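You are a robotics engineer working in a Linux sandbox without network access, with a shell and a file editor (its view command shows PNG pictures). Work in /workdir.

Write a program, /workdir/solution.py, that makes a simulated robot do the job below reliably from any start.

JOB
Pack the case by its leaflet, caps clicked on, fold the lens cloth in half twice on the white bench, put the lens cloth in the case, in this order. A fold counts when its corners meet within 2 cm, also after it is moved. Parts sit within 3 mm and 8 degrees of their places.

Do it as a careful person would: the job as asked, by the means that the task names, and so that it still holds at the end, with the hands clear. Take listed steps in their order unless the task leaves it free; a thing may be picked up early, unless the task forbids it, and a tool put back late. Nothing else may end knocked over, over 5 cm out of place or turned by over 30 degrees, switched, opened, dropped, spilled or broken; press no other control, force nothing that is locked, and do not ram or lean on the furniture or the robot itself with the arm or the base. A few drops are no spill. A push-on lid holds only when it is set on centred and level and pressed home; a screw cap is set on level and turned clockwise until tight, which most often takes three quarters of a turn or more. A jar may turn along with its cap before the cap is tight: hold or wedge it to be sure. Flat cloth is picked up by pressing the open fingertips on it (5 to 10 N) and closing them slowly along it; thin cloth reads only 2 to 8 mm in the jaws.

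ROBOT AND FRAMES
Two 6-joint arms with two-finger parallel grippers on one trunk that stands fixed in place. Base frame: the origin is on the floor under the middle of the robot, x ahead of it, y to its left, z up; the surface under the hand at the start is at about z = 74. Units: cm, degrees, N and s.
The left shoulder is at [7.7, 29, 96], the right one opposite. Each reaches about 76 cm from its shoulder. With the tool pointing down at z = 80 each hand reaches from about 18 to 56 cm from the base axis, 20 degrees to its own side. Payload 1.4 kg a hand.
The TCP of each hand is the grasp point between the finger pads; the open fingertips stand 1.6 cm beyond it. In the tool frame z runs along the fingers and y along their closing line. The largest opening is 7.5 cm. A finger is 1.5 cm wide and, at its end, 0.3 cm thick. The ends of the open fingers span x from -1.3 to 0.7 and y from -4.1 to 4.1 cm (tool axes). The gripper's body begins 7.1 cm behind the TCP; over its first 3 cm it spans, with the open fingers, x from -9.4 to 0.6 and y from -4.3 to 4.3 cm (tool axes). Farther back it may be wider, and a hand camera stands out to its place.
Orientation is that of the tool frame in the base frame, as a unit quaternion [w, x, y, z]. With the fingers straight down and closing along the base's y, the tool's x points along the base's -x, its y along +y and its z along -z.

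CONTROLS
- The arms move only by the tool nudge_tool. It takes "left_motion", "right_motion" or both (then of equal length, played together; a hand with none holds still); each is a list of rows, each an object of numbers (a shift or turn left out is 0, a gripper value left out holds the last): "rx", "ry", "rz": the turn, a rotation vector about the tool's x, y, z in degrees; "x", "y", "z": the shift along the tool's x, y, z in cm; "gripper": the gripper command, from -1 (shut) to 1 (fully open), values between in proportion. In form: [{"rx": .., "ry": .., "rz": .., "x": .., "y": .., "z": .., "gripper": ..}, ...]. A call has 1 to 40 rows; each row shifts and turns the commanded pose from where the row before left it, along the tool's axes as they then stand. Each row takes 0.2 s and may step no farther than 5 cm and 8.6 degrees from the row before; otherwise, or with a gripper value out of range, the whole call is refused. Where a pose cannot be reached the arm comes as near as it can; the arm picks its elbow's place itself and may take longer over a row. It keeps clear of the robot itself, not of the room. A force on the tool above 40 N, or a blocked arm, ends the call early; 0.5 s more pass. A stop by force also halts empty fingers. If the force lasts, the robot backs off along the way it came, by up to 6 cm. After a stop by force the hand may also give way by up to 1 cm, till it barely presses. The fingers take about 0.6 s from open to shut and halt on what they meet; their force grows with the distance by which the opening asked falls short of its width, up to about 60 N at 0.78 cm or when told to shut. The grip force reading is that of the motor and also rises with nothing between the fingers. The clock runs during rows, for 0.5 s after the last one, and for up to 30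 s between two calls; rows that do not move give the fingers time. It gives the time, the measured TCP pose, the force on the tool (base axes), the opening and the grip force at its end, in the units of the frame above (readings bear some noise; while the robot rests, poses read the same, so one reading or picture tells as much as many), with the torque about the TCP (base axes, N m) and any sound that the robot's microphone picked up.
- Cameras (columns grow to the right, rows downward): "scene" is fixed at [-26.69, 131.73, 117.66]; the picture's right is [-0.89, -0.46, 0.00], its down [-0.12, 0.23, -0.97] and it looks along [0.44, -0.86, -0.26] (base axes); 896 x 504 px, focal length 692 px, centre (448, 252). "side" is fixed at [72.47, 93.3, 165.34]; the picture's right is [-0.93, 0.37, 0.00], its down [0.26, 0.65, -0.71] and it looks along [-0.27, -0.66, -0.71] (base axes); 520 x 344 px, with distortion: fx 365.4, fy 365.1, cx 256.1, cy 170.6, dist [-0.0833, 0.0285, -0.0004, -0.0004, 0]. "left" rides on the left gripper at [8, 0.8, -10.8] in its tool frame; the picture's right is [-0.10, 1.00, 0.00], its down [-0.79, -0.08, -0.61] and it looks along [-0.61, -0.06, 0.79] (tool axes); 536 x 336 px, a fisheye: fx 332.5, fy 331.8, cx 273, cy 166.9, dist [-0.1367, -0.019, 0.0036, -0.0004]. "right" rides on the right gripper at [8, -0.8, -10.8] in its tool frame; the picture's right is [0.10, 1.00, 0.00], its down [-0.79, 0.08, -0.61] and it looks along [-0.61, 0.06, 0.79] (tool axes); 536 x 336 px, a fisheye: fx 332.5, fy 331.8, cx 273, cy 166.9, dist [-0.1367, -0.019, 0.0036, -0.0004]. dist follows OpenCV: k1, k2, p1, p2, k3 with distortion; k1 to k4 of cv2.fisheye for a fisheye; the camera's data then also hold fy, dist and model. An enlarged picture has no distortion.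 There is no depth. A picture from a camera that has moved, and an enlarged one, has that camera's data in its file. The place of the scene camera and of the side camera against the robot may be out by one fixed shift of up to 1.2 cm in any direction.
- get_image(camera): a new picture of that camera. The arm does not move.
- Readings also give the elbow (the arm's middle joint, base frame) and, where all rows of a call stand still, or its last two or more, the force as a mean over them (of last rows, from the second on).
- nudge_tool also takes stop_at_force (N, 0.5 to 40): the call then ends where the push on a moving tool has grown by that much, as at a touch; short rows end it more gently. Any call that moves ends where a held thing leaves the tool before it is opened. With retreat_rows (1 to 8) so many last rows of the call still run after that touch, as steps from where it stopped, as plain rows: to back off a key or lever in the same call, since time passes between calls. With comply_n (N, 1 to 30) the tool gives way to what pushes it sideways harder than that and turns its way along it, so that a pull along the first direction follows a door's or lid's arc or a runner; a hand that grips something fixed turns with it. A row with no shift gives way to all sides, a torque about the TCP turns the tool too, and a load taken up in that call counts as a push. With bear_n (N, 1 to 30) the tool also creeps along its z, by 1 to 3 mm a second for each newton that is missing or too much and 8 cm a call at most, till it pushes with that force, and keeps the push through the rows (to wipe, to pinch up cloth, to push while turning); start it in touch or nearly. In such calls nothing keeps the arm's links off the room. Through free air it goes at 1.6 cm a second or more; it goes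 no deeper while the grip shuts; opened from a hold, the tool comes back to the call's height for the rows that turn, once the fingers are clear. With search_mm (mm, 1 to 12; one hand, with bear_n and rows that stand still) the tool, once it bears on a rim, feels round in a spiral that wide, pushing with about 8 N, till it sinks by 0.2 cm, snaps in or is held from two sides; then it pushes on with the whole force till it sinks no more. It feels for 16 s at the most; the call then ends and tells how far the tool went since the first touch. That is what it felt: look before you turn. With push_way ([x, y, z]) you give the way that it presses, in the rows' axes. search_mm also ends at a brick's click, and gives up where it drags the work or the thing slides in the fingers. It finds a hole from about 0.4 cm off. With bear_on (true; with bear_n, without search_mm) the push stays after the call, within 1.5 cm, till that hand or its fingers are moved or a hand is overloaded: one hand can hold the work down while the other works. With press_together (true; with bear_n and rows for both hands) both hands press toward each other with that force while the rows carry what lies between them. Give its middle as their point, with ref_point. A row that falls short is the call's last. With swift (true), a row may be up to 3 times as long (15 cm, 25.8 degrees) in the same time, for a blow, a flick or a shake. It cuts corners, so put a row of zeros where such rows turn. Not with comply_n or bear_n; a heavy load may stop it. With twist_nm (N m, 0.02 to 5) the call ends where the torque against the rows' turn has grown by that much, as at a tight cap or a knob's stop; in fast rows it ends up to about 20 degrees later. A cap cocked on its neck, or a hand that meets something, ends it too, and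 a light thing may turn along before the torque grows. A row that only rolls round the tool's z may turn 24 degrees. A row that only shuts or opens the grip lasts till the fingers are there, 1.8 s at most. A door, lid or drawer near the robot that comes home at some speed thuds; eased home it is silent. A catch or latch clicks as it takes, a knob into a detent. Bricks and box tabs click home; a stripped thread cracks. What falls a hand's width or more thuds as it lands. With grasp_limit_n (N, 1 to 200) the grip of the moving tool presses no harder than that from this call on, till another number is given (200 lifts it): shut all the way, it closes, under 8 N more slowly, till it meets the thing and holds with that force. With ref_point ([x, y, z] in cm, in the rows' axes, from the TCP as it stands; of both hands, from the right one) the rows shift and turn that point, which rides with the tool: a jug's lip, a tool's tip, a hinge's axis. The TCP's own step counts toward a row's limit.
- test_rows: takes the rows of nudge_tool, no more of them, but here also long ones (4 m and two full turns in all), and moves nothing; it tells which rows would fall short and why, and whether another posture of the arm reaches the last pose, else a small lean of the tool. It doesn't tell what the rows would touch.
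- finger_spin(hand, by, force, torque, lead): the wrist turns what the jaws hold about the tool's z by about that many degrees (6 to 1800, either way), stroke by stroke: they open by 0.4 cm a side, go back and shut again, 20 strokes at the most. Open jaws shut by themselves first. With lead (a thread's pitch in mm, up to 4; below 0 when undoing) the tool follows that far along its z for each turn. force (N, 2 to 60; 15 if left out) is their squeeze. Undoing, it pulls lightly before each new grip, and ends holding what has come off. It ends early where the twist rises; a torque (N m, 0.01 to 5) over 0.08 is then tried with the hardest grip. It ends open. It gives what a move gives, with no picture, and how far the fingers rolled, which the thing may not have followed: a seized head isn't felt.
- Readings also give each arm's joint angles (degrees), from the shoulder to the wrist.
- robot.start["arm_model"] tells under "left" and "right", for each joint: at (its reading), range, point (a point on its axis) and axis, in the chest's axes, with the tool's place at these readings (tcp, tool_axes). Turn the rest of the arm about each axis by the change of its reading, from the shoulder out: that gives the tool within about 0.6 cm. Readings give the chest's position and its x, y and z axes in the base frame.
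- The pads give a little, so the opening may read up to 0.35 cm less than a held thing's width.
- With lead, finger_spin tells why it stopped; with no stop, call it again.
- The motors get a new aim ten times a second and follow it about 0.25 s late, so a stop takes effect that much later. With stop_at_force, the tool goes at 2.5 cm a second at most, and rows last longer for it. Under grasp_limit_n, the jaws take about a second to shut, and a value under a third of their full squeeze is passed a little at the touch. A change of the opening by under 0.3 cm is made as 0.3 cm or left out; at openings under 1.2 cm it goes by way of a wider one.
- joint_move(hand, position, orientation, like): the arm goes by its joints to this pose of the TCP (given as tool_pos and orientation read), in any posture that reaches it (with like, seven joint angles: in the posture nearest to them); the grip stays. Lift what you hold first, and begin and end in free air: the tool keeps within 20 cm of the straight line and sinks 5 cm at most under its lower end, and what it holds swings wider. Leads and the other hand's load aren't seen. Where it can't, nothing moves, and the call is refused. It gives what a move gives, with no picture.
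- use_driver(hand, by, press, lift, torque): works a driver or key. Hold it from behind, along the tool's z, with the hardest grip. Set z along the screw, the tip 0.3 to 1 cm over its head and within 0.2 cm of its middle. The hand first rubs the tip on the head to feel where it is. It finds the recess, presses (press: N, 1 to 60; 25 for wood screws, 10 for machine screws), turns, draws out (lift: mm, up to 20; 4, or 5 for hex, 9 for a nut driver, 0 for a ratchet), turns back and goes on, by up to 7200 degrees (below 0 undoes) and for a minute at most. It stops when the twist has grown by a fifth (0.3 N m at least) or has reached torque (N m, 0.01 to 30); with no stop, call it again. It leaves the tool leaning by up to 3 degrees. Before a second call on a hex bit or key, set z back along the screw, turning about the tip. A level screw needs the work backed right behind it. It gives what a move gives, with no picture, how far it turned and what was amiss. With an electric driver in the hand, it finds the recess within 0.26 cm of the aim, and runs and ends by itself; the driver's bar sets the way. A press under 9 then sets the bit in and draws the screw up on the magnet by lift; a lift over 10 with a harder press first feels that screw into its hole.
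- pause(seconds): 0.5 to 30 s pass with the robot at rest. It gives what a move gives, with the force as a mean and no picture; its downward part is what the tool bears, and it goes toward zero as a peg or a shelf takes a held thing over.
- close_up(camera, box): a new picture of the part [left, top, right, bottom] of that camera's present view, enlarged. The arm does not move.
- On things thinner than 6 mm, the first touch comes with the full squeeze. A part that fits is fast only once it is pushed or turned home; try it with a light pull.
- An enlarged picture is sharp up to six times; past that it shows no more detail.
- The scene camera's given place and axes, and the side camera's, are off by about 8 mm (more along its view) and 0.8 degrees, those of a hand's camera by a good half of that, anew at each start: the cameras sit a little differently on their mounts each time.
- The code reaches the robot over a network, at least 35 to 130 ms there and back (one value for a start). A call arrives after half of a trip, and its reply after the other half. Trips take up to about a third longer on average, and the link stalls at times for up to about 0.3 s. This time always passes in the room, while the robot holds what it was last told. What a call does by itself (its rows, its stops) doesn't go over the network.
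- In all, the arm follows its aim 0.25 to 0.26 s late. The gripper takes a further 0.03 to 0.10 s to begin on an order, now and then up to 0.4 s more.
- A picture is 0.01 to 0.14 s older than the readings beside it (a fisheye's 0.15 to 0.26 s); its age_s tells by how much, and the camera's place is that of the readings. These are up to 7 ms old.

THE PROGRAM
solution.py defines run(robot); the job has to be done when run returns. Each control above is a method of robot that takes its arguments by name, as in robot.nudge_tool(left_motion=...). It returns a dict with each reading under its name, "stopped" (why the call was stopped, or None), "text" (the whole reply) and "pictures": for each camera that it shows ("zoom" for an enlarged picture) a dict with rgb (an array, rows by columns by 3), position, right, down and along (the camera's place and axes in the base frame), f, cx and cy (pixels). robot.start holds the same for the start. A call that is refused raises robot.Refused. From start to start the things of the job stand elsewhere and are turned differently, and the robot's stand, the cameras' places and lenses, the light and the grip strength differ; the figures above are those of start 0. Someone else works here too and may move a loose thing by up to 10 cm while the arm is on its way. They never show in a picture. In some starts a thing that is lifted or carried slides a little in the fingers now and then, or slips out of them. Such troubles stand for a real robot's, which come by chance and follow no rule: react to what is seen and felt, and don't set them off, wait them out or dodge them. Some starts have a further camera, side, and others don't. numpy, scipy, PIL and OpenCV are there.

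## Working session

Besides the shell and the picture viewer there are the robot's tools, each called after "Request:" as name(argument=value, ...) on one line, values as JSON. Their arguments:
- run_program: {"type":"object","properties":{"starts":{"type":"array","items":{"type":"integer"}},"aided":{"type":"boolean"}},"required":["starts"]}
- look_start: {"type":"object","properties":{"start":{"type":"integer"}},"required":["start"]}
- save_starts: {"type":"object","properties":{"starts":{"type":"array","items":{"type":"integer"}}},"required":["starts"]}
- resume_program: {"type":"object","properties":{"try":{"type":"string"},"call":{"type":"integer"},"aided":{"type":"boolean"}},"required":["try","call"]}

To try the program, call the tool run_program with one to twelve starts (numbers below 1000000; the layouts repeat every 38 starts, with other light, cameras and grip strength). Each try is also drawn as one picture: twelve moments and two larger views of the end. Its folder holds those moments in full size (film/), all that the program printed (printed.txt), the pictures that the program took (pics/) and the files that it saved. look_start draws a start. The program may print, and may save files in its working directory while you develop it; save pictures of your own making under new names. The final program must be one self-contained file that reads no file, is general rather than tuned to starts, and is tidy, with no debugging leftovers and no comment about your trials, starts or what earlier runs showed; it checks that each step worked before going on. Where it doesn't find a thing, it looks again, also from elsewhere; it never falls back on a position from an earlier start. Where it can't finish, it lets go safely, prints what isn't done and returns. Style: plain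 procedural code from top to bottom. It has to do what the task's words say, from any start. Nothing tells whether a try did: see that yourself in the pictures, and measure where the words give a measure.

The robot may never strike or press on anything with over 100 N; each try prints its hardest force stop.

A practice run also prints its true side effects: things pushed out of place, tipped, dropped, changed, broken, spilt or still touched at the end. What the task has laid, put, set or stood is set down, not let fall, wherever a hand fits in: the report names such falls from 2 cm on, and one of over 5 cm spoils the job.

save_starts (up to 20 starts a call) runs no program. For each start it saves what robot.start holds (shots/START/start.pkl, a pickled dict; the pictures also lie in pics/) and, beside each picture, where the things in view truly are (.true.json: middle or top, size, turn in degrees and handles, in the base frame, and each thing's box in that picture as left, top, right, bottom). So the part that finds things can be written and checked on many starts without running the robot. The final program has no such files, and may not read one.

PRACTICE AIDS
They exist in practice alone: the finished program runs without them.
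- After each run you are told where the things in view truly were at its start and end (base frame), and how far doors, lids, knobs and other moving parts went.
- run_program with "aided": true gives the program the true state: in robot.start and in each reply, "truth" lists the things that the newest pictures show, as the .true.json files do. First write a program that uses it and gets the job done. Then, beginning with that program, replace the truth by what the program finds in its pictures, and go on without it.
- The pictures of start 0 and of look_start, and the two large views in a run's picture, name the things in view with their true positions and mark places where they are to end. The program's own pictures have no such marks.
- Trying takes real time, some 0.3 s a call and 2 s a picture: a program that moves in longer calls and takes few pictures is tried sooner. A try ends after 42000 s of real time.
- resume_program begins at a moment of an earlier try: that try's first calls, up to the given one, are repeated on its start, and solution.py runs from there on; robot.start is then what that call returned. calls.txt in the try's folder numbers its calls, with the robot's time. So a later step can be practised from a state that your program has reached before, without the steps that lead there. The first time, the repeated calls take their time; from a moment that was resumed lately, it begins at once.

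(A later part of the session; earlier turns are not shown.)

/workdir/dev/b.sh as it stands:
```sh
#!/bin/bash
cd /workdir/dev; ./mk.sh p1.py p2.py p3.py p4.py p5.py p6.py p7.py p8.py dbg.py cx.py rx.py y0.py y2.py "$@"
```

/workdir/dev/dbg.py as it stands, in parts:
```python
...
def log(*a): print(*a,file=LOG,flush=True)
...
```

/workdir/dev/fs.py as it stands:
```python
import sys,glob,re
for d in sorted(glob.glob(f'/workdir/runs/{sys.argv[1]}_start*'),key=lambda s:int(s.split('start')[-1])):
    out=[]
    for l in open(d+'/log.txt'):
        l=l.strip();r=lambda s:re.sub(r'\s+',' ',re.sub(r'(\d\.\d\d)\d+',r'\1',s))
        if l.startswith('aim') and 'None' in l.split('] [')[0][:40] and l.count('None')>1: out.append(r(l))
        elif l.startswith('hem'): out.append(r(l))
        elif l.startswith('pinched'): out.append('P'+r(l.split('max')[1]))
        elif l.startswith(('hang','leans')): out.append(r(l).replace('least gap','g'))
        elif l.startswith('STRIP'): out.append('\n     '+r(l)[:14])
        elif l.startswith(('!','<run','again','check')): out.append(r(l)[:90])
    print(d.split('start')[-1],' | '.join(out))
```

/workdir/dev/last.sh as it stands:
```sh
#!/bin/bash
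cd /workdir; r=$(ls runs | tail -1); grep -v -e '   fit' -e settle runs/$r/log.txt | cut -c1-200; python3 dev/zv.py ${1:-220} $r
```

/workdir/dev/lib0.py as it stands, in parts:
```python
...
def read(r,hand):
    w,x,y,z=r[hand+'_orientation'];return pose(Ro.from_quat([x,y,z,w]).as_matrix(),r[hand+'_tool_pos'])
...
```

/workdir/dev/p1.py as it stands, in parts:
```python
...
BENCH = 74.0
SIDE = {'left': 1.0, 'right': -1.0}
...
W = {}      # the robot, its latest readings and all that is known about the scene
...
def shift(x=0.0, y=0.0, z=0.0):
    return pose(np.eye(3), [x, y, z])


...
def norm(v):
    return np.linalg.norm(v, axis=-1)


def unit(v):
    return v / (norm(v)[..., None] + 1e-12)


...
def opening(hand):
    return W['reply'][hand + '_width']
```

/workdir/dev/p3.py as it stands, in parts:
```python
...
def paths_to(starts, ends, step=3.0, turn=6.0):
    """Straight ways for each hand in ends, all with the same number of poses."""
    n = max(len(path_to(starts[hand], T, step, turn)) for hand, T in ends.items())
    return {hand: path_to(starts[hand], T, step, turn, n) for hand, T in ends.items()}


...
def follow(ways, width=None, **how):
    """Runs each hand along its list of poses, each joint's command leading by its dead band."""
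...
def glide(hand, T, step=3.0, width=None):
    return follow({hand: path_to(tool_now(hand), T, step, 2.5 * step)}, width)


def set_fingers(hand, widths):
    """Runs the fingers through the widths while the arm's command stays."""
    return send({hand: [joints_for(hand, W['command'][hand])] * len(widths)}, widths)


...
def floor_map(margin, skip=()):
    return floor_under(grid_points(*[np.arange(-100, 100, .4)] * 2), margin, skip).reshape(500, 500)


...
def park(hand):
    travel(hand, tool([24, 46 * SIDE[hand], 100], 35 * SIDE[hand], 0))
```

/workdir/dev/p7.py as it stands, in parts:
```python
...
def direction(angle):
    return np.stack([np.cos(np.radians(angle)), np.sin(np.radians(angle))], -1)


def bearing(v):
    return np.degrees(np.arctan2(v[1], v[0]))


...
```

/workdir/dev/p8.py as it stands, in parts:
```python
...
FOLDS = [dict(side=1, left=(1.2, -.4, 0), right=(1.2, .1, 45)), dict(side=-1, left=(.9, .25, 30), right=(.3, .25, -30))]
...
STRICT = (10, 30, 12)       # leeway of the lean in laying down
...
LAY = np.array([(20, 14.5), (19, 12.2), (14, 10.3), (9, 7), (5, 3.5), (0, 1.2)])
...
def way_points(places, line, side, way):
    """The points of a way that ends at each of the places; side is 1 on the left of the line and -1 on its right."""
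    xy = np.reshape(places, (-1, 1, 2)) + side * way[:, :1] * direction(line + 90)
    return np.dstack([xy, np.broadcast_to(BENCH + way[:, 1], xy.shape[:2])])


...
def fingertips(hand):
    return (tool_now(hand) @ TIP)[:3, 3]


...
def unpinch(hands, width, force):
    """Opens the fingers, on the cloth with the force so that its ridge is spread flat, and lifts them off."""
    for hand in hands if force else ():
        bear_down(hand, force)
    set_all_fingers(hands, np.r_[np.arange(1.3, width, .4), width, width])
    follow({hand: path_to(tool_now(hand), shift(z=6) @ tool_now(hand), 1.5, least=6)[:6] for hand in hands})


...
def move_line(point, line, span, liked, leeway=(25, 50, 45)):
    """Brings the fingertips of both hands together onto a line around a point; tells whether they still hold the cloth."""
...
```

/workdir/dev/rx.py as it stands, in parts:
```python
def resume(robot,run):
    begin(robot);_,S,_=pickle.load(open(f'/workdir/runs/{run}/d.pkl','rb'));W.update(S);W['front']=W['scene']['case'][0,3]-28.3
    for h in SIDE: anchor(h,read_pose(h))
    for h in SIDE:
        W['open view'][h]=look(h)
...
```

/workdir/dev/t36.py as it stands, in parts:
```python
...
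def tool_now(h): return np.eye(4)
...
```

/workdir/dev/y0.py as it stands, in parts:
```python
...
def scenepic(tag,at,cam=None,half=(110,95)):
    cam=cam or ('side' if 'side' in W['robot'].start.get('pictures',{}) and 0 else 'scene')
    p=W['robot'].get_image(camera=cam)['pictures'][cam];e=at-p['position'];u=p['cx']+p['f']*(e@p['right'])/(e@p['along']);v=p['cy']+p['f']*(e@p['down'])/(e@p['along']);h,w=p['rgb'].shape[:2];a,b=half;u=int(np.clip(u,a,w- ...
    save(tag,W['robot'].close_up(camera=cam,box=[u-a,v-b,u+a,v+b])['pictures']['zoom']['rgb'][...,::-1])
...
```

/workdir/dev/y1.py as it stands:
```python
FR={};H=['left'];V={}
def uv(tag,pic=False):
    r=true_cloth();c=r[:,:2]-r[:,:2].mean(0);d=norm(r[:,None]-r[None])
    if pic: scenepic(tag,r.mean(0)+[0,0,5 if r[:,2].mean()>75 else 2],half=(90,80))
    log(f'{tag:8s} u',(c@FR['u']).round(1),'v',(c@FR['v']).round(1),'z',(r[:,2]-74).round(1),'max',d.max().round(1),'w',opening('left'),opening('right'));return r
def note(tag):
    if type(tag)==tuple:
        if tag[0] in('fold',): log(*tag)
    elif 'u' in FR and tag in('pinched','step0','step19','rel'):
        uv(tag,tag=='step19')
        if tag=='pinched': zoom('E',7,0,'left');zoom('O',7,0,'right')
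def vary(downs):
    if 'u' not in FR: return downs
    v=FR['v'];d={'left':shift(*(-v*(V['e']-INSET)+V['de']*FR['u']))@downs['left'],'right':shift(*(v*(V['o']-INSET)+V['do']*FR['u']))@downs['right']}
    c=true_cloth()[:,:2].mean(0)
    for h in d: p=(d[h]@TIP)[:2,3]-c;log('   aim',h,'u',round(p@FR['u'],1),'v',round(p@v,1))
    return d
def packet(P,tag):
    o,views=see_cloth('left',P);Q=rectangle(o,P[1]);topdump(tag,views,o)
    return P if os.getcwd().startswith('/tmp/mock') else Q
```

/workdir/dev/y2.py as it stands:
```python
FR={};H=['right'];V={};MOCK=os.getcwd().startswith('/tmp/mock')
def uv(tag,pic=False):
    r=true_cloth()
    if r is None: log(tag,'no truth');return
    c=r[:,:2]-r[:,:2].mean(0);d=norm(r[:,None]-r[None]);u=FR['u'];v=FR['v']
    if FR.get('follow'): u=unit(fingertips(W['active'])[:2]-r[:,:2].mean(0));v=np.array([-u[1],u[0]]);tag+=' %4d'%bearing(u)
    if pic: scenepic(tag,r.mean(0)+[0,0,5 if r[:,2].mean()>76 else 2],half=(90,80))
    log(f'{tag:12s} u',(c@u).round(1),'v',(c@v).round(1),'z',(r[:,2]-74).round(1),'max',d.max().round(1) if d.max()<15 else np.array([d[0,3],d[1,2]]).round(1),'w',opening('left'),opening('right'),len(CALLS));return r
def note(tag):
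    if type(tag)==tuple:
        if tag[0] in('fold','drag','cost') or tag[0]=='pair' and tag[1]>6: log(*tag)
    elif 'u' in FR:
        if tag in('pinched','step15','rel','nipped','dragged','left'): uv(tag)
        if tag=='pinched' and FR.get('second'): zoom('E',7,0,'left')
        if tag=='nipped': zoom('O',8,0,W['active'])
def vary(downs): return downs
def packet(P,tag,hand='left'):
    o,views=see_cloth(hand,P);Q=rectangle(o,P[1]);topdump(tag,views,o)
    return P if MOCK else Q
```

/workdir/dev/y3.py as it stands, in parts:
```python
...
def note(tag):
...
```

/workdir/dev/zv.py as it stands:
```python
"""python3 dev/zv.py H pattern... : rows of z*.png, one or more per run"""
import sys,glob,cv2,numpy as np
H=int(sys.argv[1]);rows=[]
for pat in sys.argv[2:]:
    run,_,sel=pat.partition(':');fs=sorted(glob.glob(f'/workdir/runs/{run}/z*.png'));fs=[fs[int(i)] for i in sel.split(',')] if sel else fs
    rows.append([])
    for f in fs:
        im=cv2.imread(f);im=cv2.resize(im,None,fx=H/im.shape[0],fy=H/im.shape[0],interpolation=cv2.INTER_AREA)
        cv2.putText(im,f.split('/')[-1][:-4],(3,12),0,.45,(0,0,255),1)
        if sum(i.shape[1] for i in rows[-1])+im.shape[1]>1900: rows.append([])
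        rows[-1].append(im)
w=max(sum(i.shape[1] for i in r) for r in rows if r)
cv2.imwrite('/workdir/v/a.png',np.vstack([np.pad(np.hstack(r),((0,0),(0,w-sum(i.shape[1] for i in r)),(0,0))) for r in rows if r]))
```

Request:
resume_program(try="056_start42", call=90, aided=true)

```text
start 42: the program ran to its end; ended at 257 s after 58 calls; force stops 0; side effects: ck cloth is still touched; picture: runs/059_start42/film.png
truly, at the start (base frame, cm): polish tin middle [31.2, -34.3, 75.6], turned -82.0 degrees; eye loupe middle [37.9, -22.4, 75.8], turned -93.0 degrees; lens brush middle [37.7, -28.2, 77.8], turned 51.0 degrees; dust blower middle [34.0, -43.2, 78.6], turned 106.0 degrees; swab tube middle [38.0, -8.8, 77.5], turned -84.0 degrees; lens cleaner middle [29.7, -26.4, 78.1], turned -116.0 degrees; cleaner cap middle [36.3, -3.0, 75.3], turned 171.0 degrees; swab cap middle [28.4, -4.0, 74.7], turned -64.0 degrees; polish cap middle [29.4, -19.3, 74.6], turned -78.0 degrees; lens cloth middle [47.6, 25.7, 74.0], its own corners [[33.2, 40.5, 74.1], [32.8, 12.4, 74.1], [61.1, 11.4, 74.1], [61.6, 39.5, 74.1]], 100% lying open; white bench top [59.0, -1.5, 74.0], turned -90.0 degrees; case top [53.0, -25.9, 74.5], turned -90.0 degrees; blue case middle [53.0, -19.5, 75.2], turned -90.0 degrees
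truly, at the end (base frame, cm): polish tin middle [31.2, -34.3, 75.6], turned -82.0 degrees; eye loupe middle [37.9, -22.4, 75.8], turned -93.0 degrees; lens brush middle [37.7, -28.2, 77.8], turned 51.0 degrees; dust blower middle [34.0, -43.2, 78.6], turned 106.0 degrees; swab tube middle [38.0, -8.8, 77.5], turned -84.0 degrees; lens cleaner middle [29.7, -26.4, 78.1], turned -116.0 degrees; cleaner cap middle [36.3, -3.0, 75.3], turned 171.0 degrees; swab cap middle [28.4, -4.0, 74.7], turned -64.0 degrees; polish cap middle [29.4, -19.3, 74.6], turned -78.0 degrees; lens cloth middle [46.3, 16.2, 74.3], its own corners [[61.1, 20.9, 74.2], [33.3, 22.8, 74.2], [33.0, 22.9, 74.1], [60.6, 21.1, 74.1]], 48% lying open; white bench top [59.0, -1.5, 74.0], turned -90.0 degrees; case top [53.0, -25.9, 74.5], turned -90.0 degrees; blue case middle [53.0, -19.5, 75.2], turned -90.0 degrees; leaflet middle [78.7, -11.6, 87.3], turned -82.0 degrees
FAILED aise Trouble('the hands did not get the cloth')
<run_path>.Trouble: the hands did not get the cloth
```

Request:
resume_program(try="056_start43", call=105, aided=true)

```text
start 43: the program ran to its end; ended at 331 s after 66 calls; force stops 0; side effects: none; picture: runs/060_start43/film.png
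truly, at the start (base frame, cm): polish tin middle [38.4, -30.8, 75.6], turned 38.0 degrees; eye loupe middle [37.1, -14.2, 75.8], turned -1.0 degrees; lens brush middle [30.1, -13.9, 77.8], turned -83.0 degrees; dust blower middle [44.8, -44.4, 78.6], turned 178.0 degrees; swab tube middle [28.4, -23.6, 77.5], turned 72.0 degrees; lens cleaner middle [37.7, -4.5, 78.1], turned 145.0 degrees; cleaner cap middle [31.8, 7.7, 75.3], turned 27.0 degrees; swab cap middle [33.0, 2.2, 74.7], turned 22.0 degrees; polish cap middle [36.9, -22.5, 74.6], turned -29.0 degrees; lens cloth middle [47.9, 27.9, 74.0], its own corners [[32.5, 41.6, 74.1], [34.2, 13.5, 74.1], [62.5, 14.7, 74.1], [60.8, 42.8, 74.1]], 100% lying open; white bench top [59.0, 3.5, 74.0], turned -90.0 degrees; case top [53.0, -20.9, 74.5], turned -90.0 degrees; blue case middle [53.0, -14.5, 75.2], turned -90.0 degrees
truly, at the end (base frame, cm): polish tin middle [38.4, -30.8, 75.6], turned 38.0 degrees; eye loupe middle [37.1, -14.2, 75.8], turned -1.0 degrees; lens brush middle [30.1, -13.9, 77.8], turned -83.0 degrees; dust blower middle [44.8, -44.4, 78.6], turned 178.0 degrees; swab tube middle [28.4, -23.6, 77.5], turned 72.0 degrees; lens cleaner middle [37.7, -4.5, 78.1], turned 145.0 degrees; cleaner cap middle [31.8, 7.7, 75.3], turned 27.0 degrees; swab cap middle [33.0, 2.2, 74.7], turned 22.0 degrees; polish cap middle [36.9, -22.5, 74.6], turned -29.0 degrees; lens cloth middle [39.2, 19.7, 74.6], its own corners [[46.4, 24.2, 74.4], [44.2, 27.7, 74.1], [45.9, 27.0, 74.2], [46.3, 25.4, 74.3]], 27% lying open; white bench top [59.0, 3.5, 74.0], turned -90.0 degrees; case top [53.0, -20.9, 74.5], turned -90.0 degrees; blue case middle [53.0, -14.5, 75.2], turned -90.0 degrees; leaflet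 middle [76.2, -0.9, 87.3], turned -96.0 degrees
fold 2 u [ 0.7 -1.5  0.2  0.6] v [-1.9  1.6  0.9 -0.7] max 4.1
```

Request:
resume_program(try="056_start68", call=91, aided=true)

```text
start 68: the program ran to its end; ended at 278 s after 77 calls; force stops 0; side effects: none; picture: runs/061_start68/film.png
truly, at the start (base frame, cm): polish tin middle [40.2, -47.1, 75.6], turned -83.0 degrees; eye loupe middle [38.0, -30.1, 75.8], turned 155.0 degrees; lens brush middle [36.6, -22.4, 77.8], turned -58.0 degrees; dust blower middle [31.2, -43.0, 78.6], turned -77.0 degrees; swab tube middle [24.5, -21.0, 77.5], turned 141.0 degrees; lens cleaner middle [35.8, -13.5, 78.1], turned 143.0 degrees; cleaner cap middle [41.7, -3.5, 75.3], turned -29.0 degrees; swab cap middle [30.8, -3.3, 74.7], turned 1.0 degrees; polish cap middle [30.8, -22.9, 74.6], turned -96.0 degrees; lens cloth middle [46.5, 15.8, 74.0], its own corners [[27.8, 24.5, 74.1], [37.6, -1.7, 74.1], [64.3, 7.4, 74.1], [54.6, 33.8, 74.1]], 100% lying open; white bench top [59.0, -6.5, 74.0], turned -90.0 degrees; case top [53.0, -30.9, 74.5], turned -90.0 degrees; blue case middle [53.0, -24.5, 75.2], turned -90.0 degrees
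truly, at the end (base frame, cm): polish tin middle [40.2, -47.1, 75.6], turned -83.0 degrees; eye loupe middle [38.0, -30.1, 75.8], turned 155.0 degrees; lens brush middle [36.6, -22.4, 77.8], turned -58.0 degrees; dust blower middle [31.2, -43.0, 78.6], turned -77.0 degrees; swab tube middle [24.5, -21.0, 77.5], turned 141.0 degrees; lens cleaner middle [35.8, -13.5, 78.1], turned 143.0 degrees; cleaner cap middle [41.7, -3.5, 75.3], turned -29.0 degrees; swab cap middle [30.8, -3.3, 74.7], turned 1.0 degrees; polish cap middle [30.8, -22.9, 74.6], turned -96.0 degrees; lens cloth middle [35.3, 7.5, 74.5], its own corners [[42.6, 12.6, 74.4], [41.4, 14.6, 74.2], [42.6, 14.9, 74.3], [42.7, 12.2, 74.3]], 29% lying open; white bench top [59.0, -6.5, 74.0], turned -90.0 degrees; case top [53.0, -30.9, 74.5], turned -90.0 degrees; blue case middle [53.0, -24.5, 75.2], turned -90.0 degrees
fold 2 u [ 0.3 -0.9  0.3  0.4] v [-1.   1.   1.3 -1.4] max 2.7
```

```bash
cd /workdir; R=$(ls runs | tail -4); for r in $R; do python3 dev/fs.py ${r%_*}; done; python3 dev/zv.py 280 $R
```

```text
46 again 056_start46 | hem -0.90 inf -0.20 | hem -0.45 1.14 0.49 | hem -0.72 0.87 0.22 | hem -1.08 0.49 -0.15 | P [0.6 1.2] w 0.2 0.16 49 | hang [-11.4 -11.4 -12.1 -11.8] | leans [-0. 35. 29.] [ -0. 36. -30.] g 7.1
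42 again 056_start42 | hem -0.53 inf 0.16 | hem -0.40 0.93 0.28 | hem -0.37 0.97 0.32 | hem -0.96 0.37 -0.27 | hem -0.92 0.37 -0.27 | ! 50 stopped in row 6 (right hand): the held thing left the tool; the commanded pose is no | <run_path>.Trouble: the hands did not get the cloth
43 again 056_start43 | hem -0.70 inf -6.43e-15 | hem -0.56 0.84 0.19 | ! 28 stopped in row 6 (right hand): the held thing left the tool; the commanded pose is no | P [0.7 0.7] w 0.41 0.16 35 | hang [-12.1 -10.9 -12. -12.1] | leans [-0. 35. 29.] [ -0. 35. -30.] g 6.7
68 again 056_start68 | hem -0.48 inf 0.21 | hem -0.72 1.37 0.72 | hem -1.12 0.91 0.26 | hem -1.47 0.54 -0.10 | P [1.4 0.9] w 0.36 0.17 48 | hang [-11.5 -10.9 -11.6 -11.7] | leans [-0. 25. 29.] [ -0. 45. -30.] g 8.1
```

View /workdir/v/a.png

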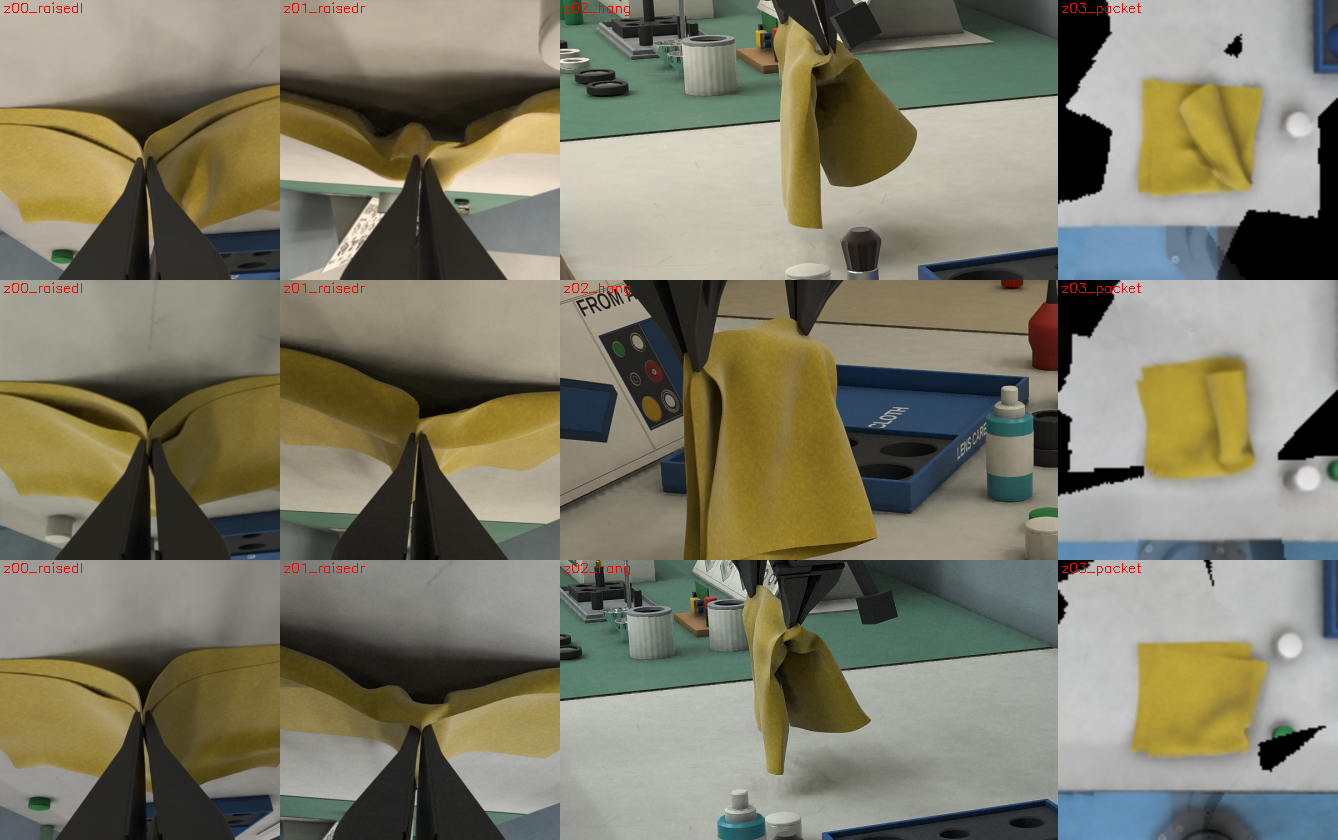

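```bash
cd /workdir/dev; for f in p8_old.py p8_v2.py p8_v3.py; do echo "== $f"; grep -A1 '^def ' $f | grep -v '^--' | paste - - | cut -c1-210 | grep -i -e fold -e corner -e hang -e carry -e lay; done; ls -la --time-style=+%H:%M x1[0-9].py x2[0-3].py y1.py | awk '{print $5,$6,$7}' | tr '\n' ';'; cd ..; for r in $(ls runs | awk -F_ '$1>=18 && $1<=43' | awk -F_ '!s[$1]++'); do echo "$r: $(grep -v -e '   fit' -e settle runs/$r/log.txt | awk '{print $1}' | uniq | head -22 | tr '\n' ' ' | cut -c1-150)"; done
```

```text
== p8_old.py
def fold(piece):	    """Lifts the cloth by its midline, so that the halves hang together, and draws it down flat on the bench."""
== p8_v2.py
def plan_strip(piece):	    """Where to lay the cloth after the first fold: where the fingertips end, their line, and the cloth's side of it."""
def fold_once(piece):	    """Lifts the cloth by both ends of its midline, so that the halves hang together, and draws it down flat."""
def carry(hand, end, yaw, side, lean, way):	    """Lifts the pinched cloth till it hangs, takes it to the way's start and draws it down along the way."""
def plan_stow(size):	    """For each straight lean the cost of laying the folded cloth in the bay, and how: place, yaw and side."""
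def fold_again(piece):	    """Lifts the strip by its middle, so that its halves hang together, and draws it down flat."""
def stow(piece):	    """Pinches the folded cloth beside its last crease, which is on the right of the line, and lays it in the bay."""
== p8_v3.py
def plan_strip(piece, side):	    """Where to lay the cloth after the first fold, so that both hands reach it for the second: fingertips and line."""
def fold(piece, goal, goal_line, side):	    """Lifts the cloth by both ends of its midline, so that the halves hang together, and draws it down flat."""
def carry(hand, end, yaw, side, lean, way):	    """Lifts the pinched cloth till it hangs, takes it to the way's start and draws it down along the way."""
def plan_stow(size):	    """For each straight lean the cost of laying the folded cloth in the bay, and how: place, yaw and side."""
def fold_again(piece):	    """Lifts the strip by its middle, so that its halves hang together, and draws it down flat."""
def stow(piece):	    """Pinches the folded cloth beside its last crease, which is on the right of the line, and lays it in the bay."""
2336 08:05 x10.py;1453 08:22 x11.py;5188 08:46 x12.py;1472 09:08 x13.py;1746 09:17 x14.py;1231 09:36 x15.py;2145 09:44 x16.py;849 09:59 x17.py;1565 10:15 x18.py;1252 10:26 x19.py;1519 10:33 x20.py;984 10:43 x21.py;1067 10:53 x22.py;1565 12:08 x23.py;1100 09:59 y1.py;018_start12: DATA width DATA width DATA width DATA width DATA width DATA width DATA width DATA width DATA width DATA width DATA width 
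019_start3: 34 rise 67 rise 110 rise 152 rise 194 rise 235 rise 348 355 rise press ! press 402 rise press ! 
020_start10: 36 held-goal rise held-goal rise 69 held-goal rise Traceback File for ~~~~^^^^^^ File grip, ~~~~~~^^^^^^^^^^^^^^^^^^^^^^^^^^^ File glide(hand, ~~~~~^^
021_start21: 
022_start118: survey flat Traceback File o,views=see_cloth(hand,rectangle(o));R=rectangle(o);topdump('flat',views,o);snap('flat') ~~~~^^^^^^^^ File b=t[0]['box'];u,
023_start118: survey flat pinch pinched w arc0 w arc1 w arc2 open fold end 
024_start102: flat left corner ! pinch right corner pinch ! up left right target near left right ! down left right open left 
025_start26: front look edge corner pinch corner pinch corner down tips open tips look edge slide look edge corner pinch Traceback File R=fold(middle,line,width,le
026_start11: front look cost offsets pinched tips 2 tips ! 5 tips open tips look cost slide look cost slide look cost offsets 
027_start23: 0 tips Traceback File travel('right',shift(z=5)@down,PINCH) ~~~~~~^^^^^^^^^^^^^^^^^^^^^^^^^^^^^^^ File raise <run_path>.Trouble:  
028_start23: 0 tips pinched tips up tips rel tips pinched tips up tips rel tips 
029_start23: pinched tips up tips mid tips laid tips up tips mid tips laid tips rel tips 
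030_start23: 0 pinched tips up tips up tips mid tips laid tips 
031_start23: w up laid rel edge 0 pinched up laid rel edge 1 pinched up laid rel edge 2 pinched up laid rel 
032_start11: reach look strip right left fold pinched w corners F1 strip expected again left pinched w up w there w corners F2 
033_start11: VAR strip call strip lean pinched up there laid rel packet shove push shove push before moved regrasp up there laid rel 
034_start4: strip 6 4.8 3.4 2 ! 1.3 0 up 
035_start4: strip touch 4 2.5 1.3 shut up turn back near laid open rel 
036_start4: strip yaw [ shut 6.5 10 14 18 21.5 laid open away Traceback File glide(h,at(27,5,45),.8);uv('away',True);travel(h,at(20,10,0),7.5);zoom('end',16,6);tr
037_start11: VAR fold Traceback File P=fold(P,*plan_strip(P,1),1);Q=packet(P,'strip');dump();log('call',len(CALLS)) File raise <run_path>.Trouble:  
038_start23: strip aim fold touch pinched step0 step19 step0 rel packet end 
039_start23: packet Traceback File lean=np.array([0,25,roll]);down=aim(h,place,line,lean,width,((line-90,inset),(line,7.2),(line+180,7.2))) ~~~^^^^^^^^^^^^^^^^^^^^
040_start23: packet roll moved regrasp up laid rel roll moved regrasp up laid rel roll moved regrasp up laid rel 
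041_start23: packet shut up laid rel top shut up laid rel top 
042_start23: packet ! shut call low drag-16 drag14 drag44 drag74 dragged rel top 
043_start23: packet up laid up laid rel Traceback File unpinch([h],4,0);uv('rel');true_cloth('rel');scenepic('rel',np.array([45,19,75.]),half=(60,40));packet((np.a
```

```bash
cd /workdir/dev; cat > x27.py <<'E'
def run(robot):
    L=open('/workdir/dev/queue.txt').read().strip().split('\n');open('/workdir/dev/queue.txt','w').write('\n'.join(L[1:]+L[:1]))
    run,*opt=L[0].split();log('again',L[0]);up,deep,outw,gape=map(float,opt)
    try:
        resume(robot,run);W['floor']=floor_map(1.5);FR.update(u=direction(0),v=direction(90),k=2)
        goal=eval([l for l in open(f'/workdir/runs/{run}/log.txt') if l.startswith('fold [')][-1].split(']')[0][5:].replace('[ ','[').replace('  ',' ').replace('  ',' ').strip().replace(' ',',')+']')
        left, right = fingertips('left'), fingertips('right');out=unit((right-left)*[1,1,0]);at=np.r_[right[:2],79.5]
        def pic(t): uv(t);scenepic(t,at,half=(85,50))
        follow(paths_to({h:tool_now(h) for h in SIDE},{h:shift(z=BENCH+up-fingertips(h)[2])@tool_now(h) for h in SIDE},1));pic('tent')
        T=tool_now('right');set_fingers('right',np.linspace(1.3,gape,6));pic('open')
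        glide('right',shift(*(outw*out-[0,0,deep]))@T,.7);pic('down')
        set_fingers('right',np.r_[np.arange(gape,1.25,-.5),0,0]);pic('shut');log(opening('right'))
        left, right = fingertips('left'), fingertips('right');span=norm((left-right)[:2])-.3;dz=right[2]-left[2]
        leans=dict(right=np.array([0,35,0.]),left=np.array([0,25,0.]));rolled = {hand: (0, leans[hand][1], FOLDS[1][hand][2]) for hand in SIDE}
        moves = [(np.r_[(left + right)[:2] / 2, BENCH+15.5], bearing(left - right))]
        for k, (point, line) in enumerate(moves + [(point, 90) for point in way_points(goal, 90, -1, LAY)[0]]):
            move_line(point, line, span, *((leans,) if k < 2 else (rolled,) if k < 5 else (rolled, STRICT)))
            note('step%d' % (point[2] - BENCH))
        unpinch(SIDE, 3.5, 0);note('rel');park('right');W['active']='left'
        packet((np.array(goal)+[4.8,0],180,14,14),'packet')
    except Exception: log(traceback.format_exc());print('FAILED',traceback.format_exc()[-100:])
E
./b.sh y3.py x27.py; echo "056_start46 6.5 3 .8 7" > queue.txt
```

```text
(no output)
```

Request:
resume_program(try="056_start46", call=161, aided=true)

```text
start 46: the program ran to its end; ended at 350 s after 41 calls; force stops 0; side effects: none; picture: runs/062_start46/film.png
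truly, at the start (base frame, cm): polish tin middle [41.1, -10.8, 75.6], turned -3.0 degrees; eye loupe middle [34.8, -17.7, 75.8], turned 104.0 degrees; lens brush middle [42.3, -1.6, 77.8], turned 65.0 degrees; dust blower middle [47.3, -39.2, 78.6], turned 63.0 degrees; swab tube middle [33.3, -25.3, 77.5], turned -130.0 degrees; lens cleaner middle [42.4, -24.7, 78.1], turned -38.0 degrees; cleaner cap middle [41.7, 9.1, 75.3], turned -91.0 degrees; swab cap middle [32.6, 3.0, 74.7], turned 162.0 degrees; polish cap middle [43.9, -18.2, 74.6], turned 85.0 degrees; lens cloth middle [54.9, 33.3, 74.0], its own corners [[37.9, 45.0, 74.1], [43.1, 17.3, 74.1], [71.0, 22.0, 74.1], [65.9, 49.7, 74.1]], 100% lying open; white bench top [64.0, 8.5, 74.0], turned -90.0 degrees; case top [58.0, -15.9, 74.5], turned -90.0 degrees; blue case middle [58.0, -9.5, 75.2], turned -90.0 degrees
truly, at the end (base frame, cm): polish tin middle [41.1, -10.8, 75.6], turned -3.0 degrees; eye loupe middle [38.0, -23.2, 75.8], turned 106.0 degrees; lens brush middle [42.3, -1.6, 77.8], turned 65.0 degrees; dust blower middle [47.3, -39.2, 78.6], turned 63.0 degrees; swab tube middle [33.3, -25.3, 77.5], turned -130.0 degrees; lens cleaner middle [42.4, -24.7, 78.1], turned -38.0 degrees; cleaner cap middle [41.7, 9.1, 75.3], turned -91.0 degrees; swab cap middle [32.6, 3.0, 74.7], turned 162.0 degrees; polish cap middle [43.9, -18.2, 74.6], turned 85.0 degrees; lens cloth middle [38.9, 20.5, 74.5], its own corners [[47.3, 27.3, 74.1], [45.8, 24.5, 74.0], [46.6, 25.2, 74.1], [47.3, 25.7, 74.3]], 27% lying open; white bench top [64.0, 8.5, 74.0], turned -90.0 degrees; case top [58.0, -15.9, 74.5], turned -90.0 degrees; blue case middle [58.0, -9.5, 75.2], turned -90.0 degrees; leaflet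 middle [82.6, 0.2, 87.3], turned -95.0 degrees
fold 2 u [ 0.5 -1.  -0.1  0.5] v [ 1.6 -1.2 -0.5  0. ] max 3.2
```

```bash
cd /workdir; dev/last.sh 300
```

```text
again 056_start46 6.5 3 .8 7
tent         u [ 9.3 -9.1 -9.6  9.4] v [ 0.9 -0.8 -0.5  0.3] z [0.1 0.2 0.1 0.1] max [0.6 0.6] w 0.35 0.2 5
open         u [ 9.6 -9.2 -9.8  9.5] v [ 0.9 -0.7 -0.4  0.3] z [0.2 0.2 0.1 0.1] max [0.6 0.6] w 0.35 6.98 6
down         u [ 9.6 -9.2 -9.8  9.5] v [ 0.9 -0.8 -0.5  0.3] z [0.2 0.2 0.1 0.1] max [0.7 0.6] w 0.35 6.98 7
shut         u [ 9.  -8.6 -9.2  8.8] v [ 1.6 -1.3 -0.8  0.6] z [0.1 0.2 0.1 0.1] max [1.  0.7] w 0.35 0.23 8
0.23
step15       u [ 1.9 -1.4 -0.9  0.4] v [ 0.6 -1.1 -0.5  1. ] z [3.6 4.  3.3 3.4] max 3.7 w 0.35 0.23 9
   hang [-11.4 -11.  -11.7 -11.6]
step1        u [ 0.7 -1.  -0.2  0.6] v [ 1.3 -1.  -0.3  0.1] z [0.3 0.  0.1 0.2] max 2.9 w 0.35 0.23 15
   leans [-0. 25. 30.] [ -1.  36. -30.] least gap 7.0
rel          u [ 0.5 -1.  -0.1  0.5] v [ 1.6 -1.2 -0.5  0. ] z [0.1 0.  0.1 0.3] max 3.2 w 3.35 3.31 17
packet rect [38.74 20.34] [81.35 15.58 13.85] 3
```

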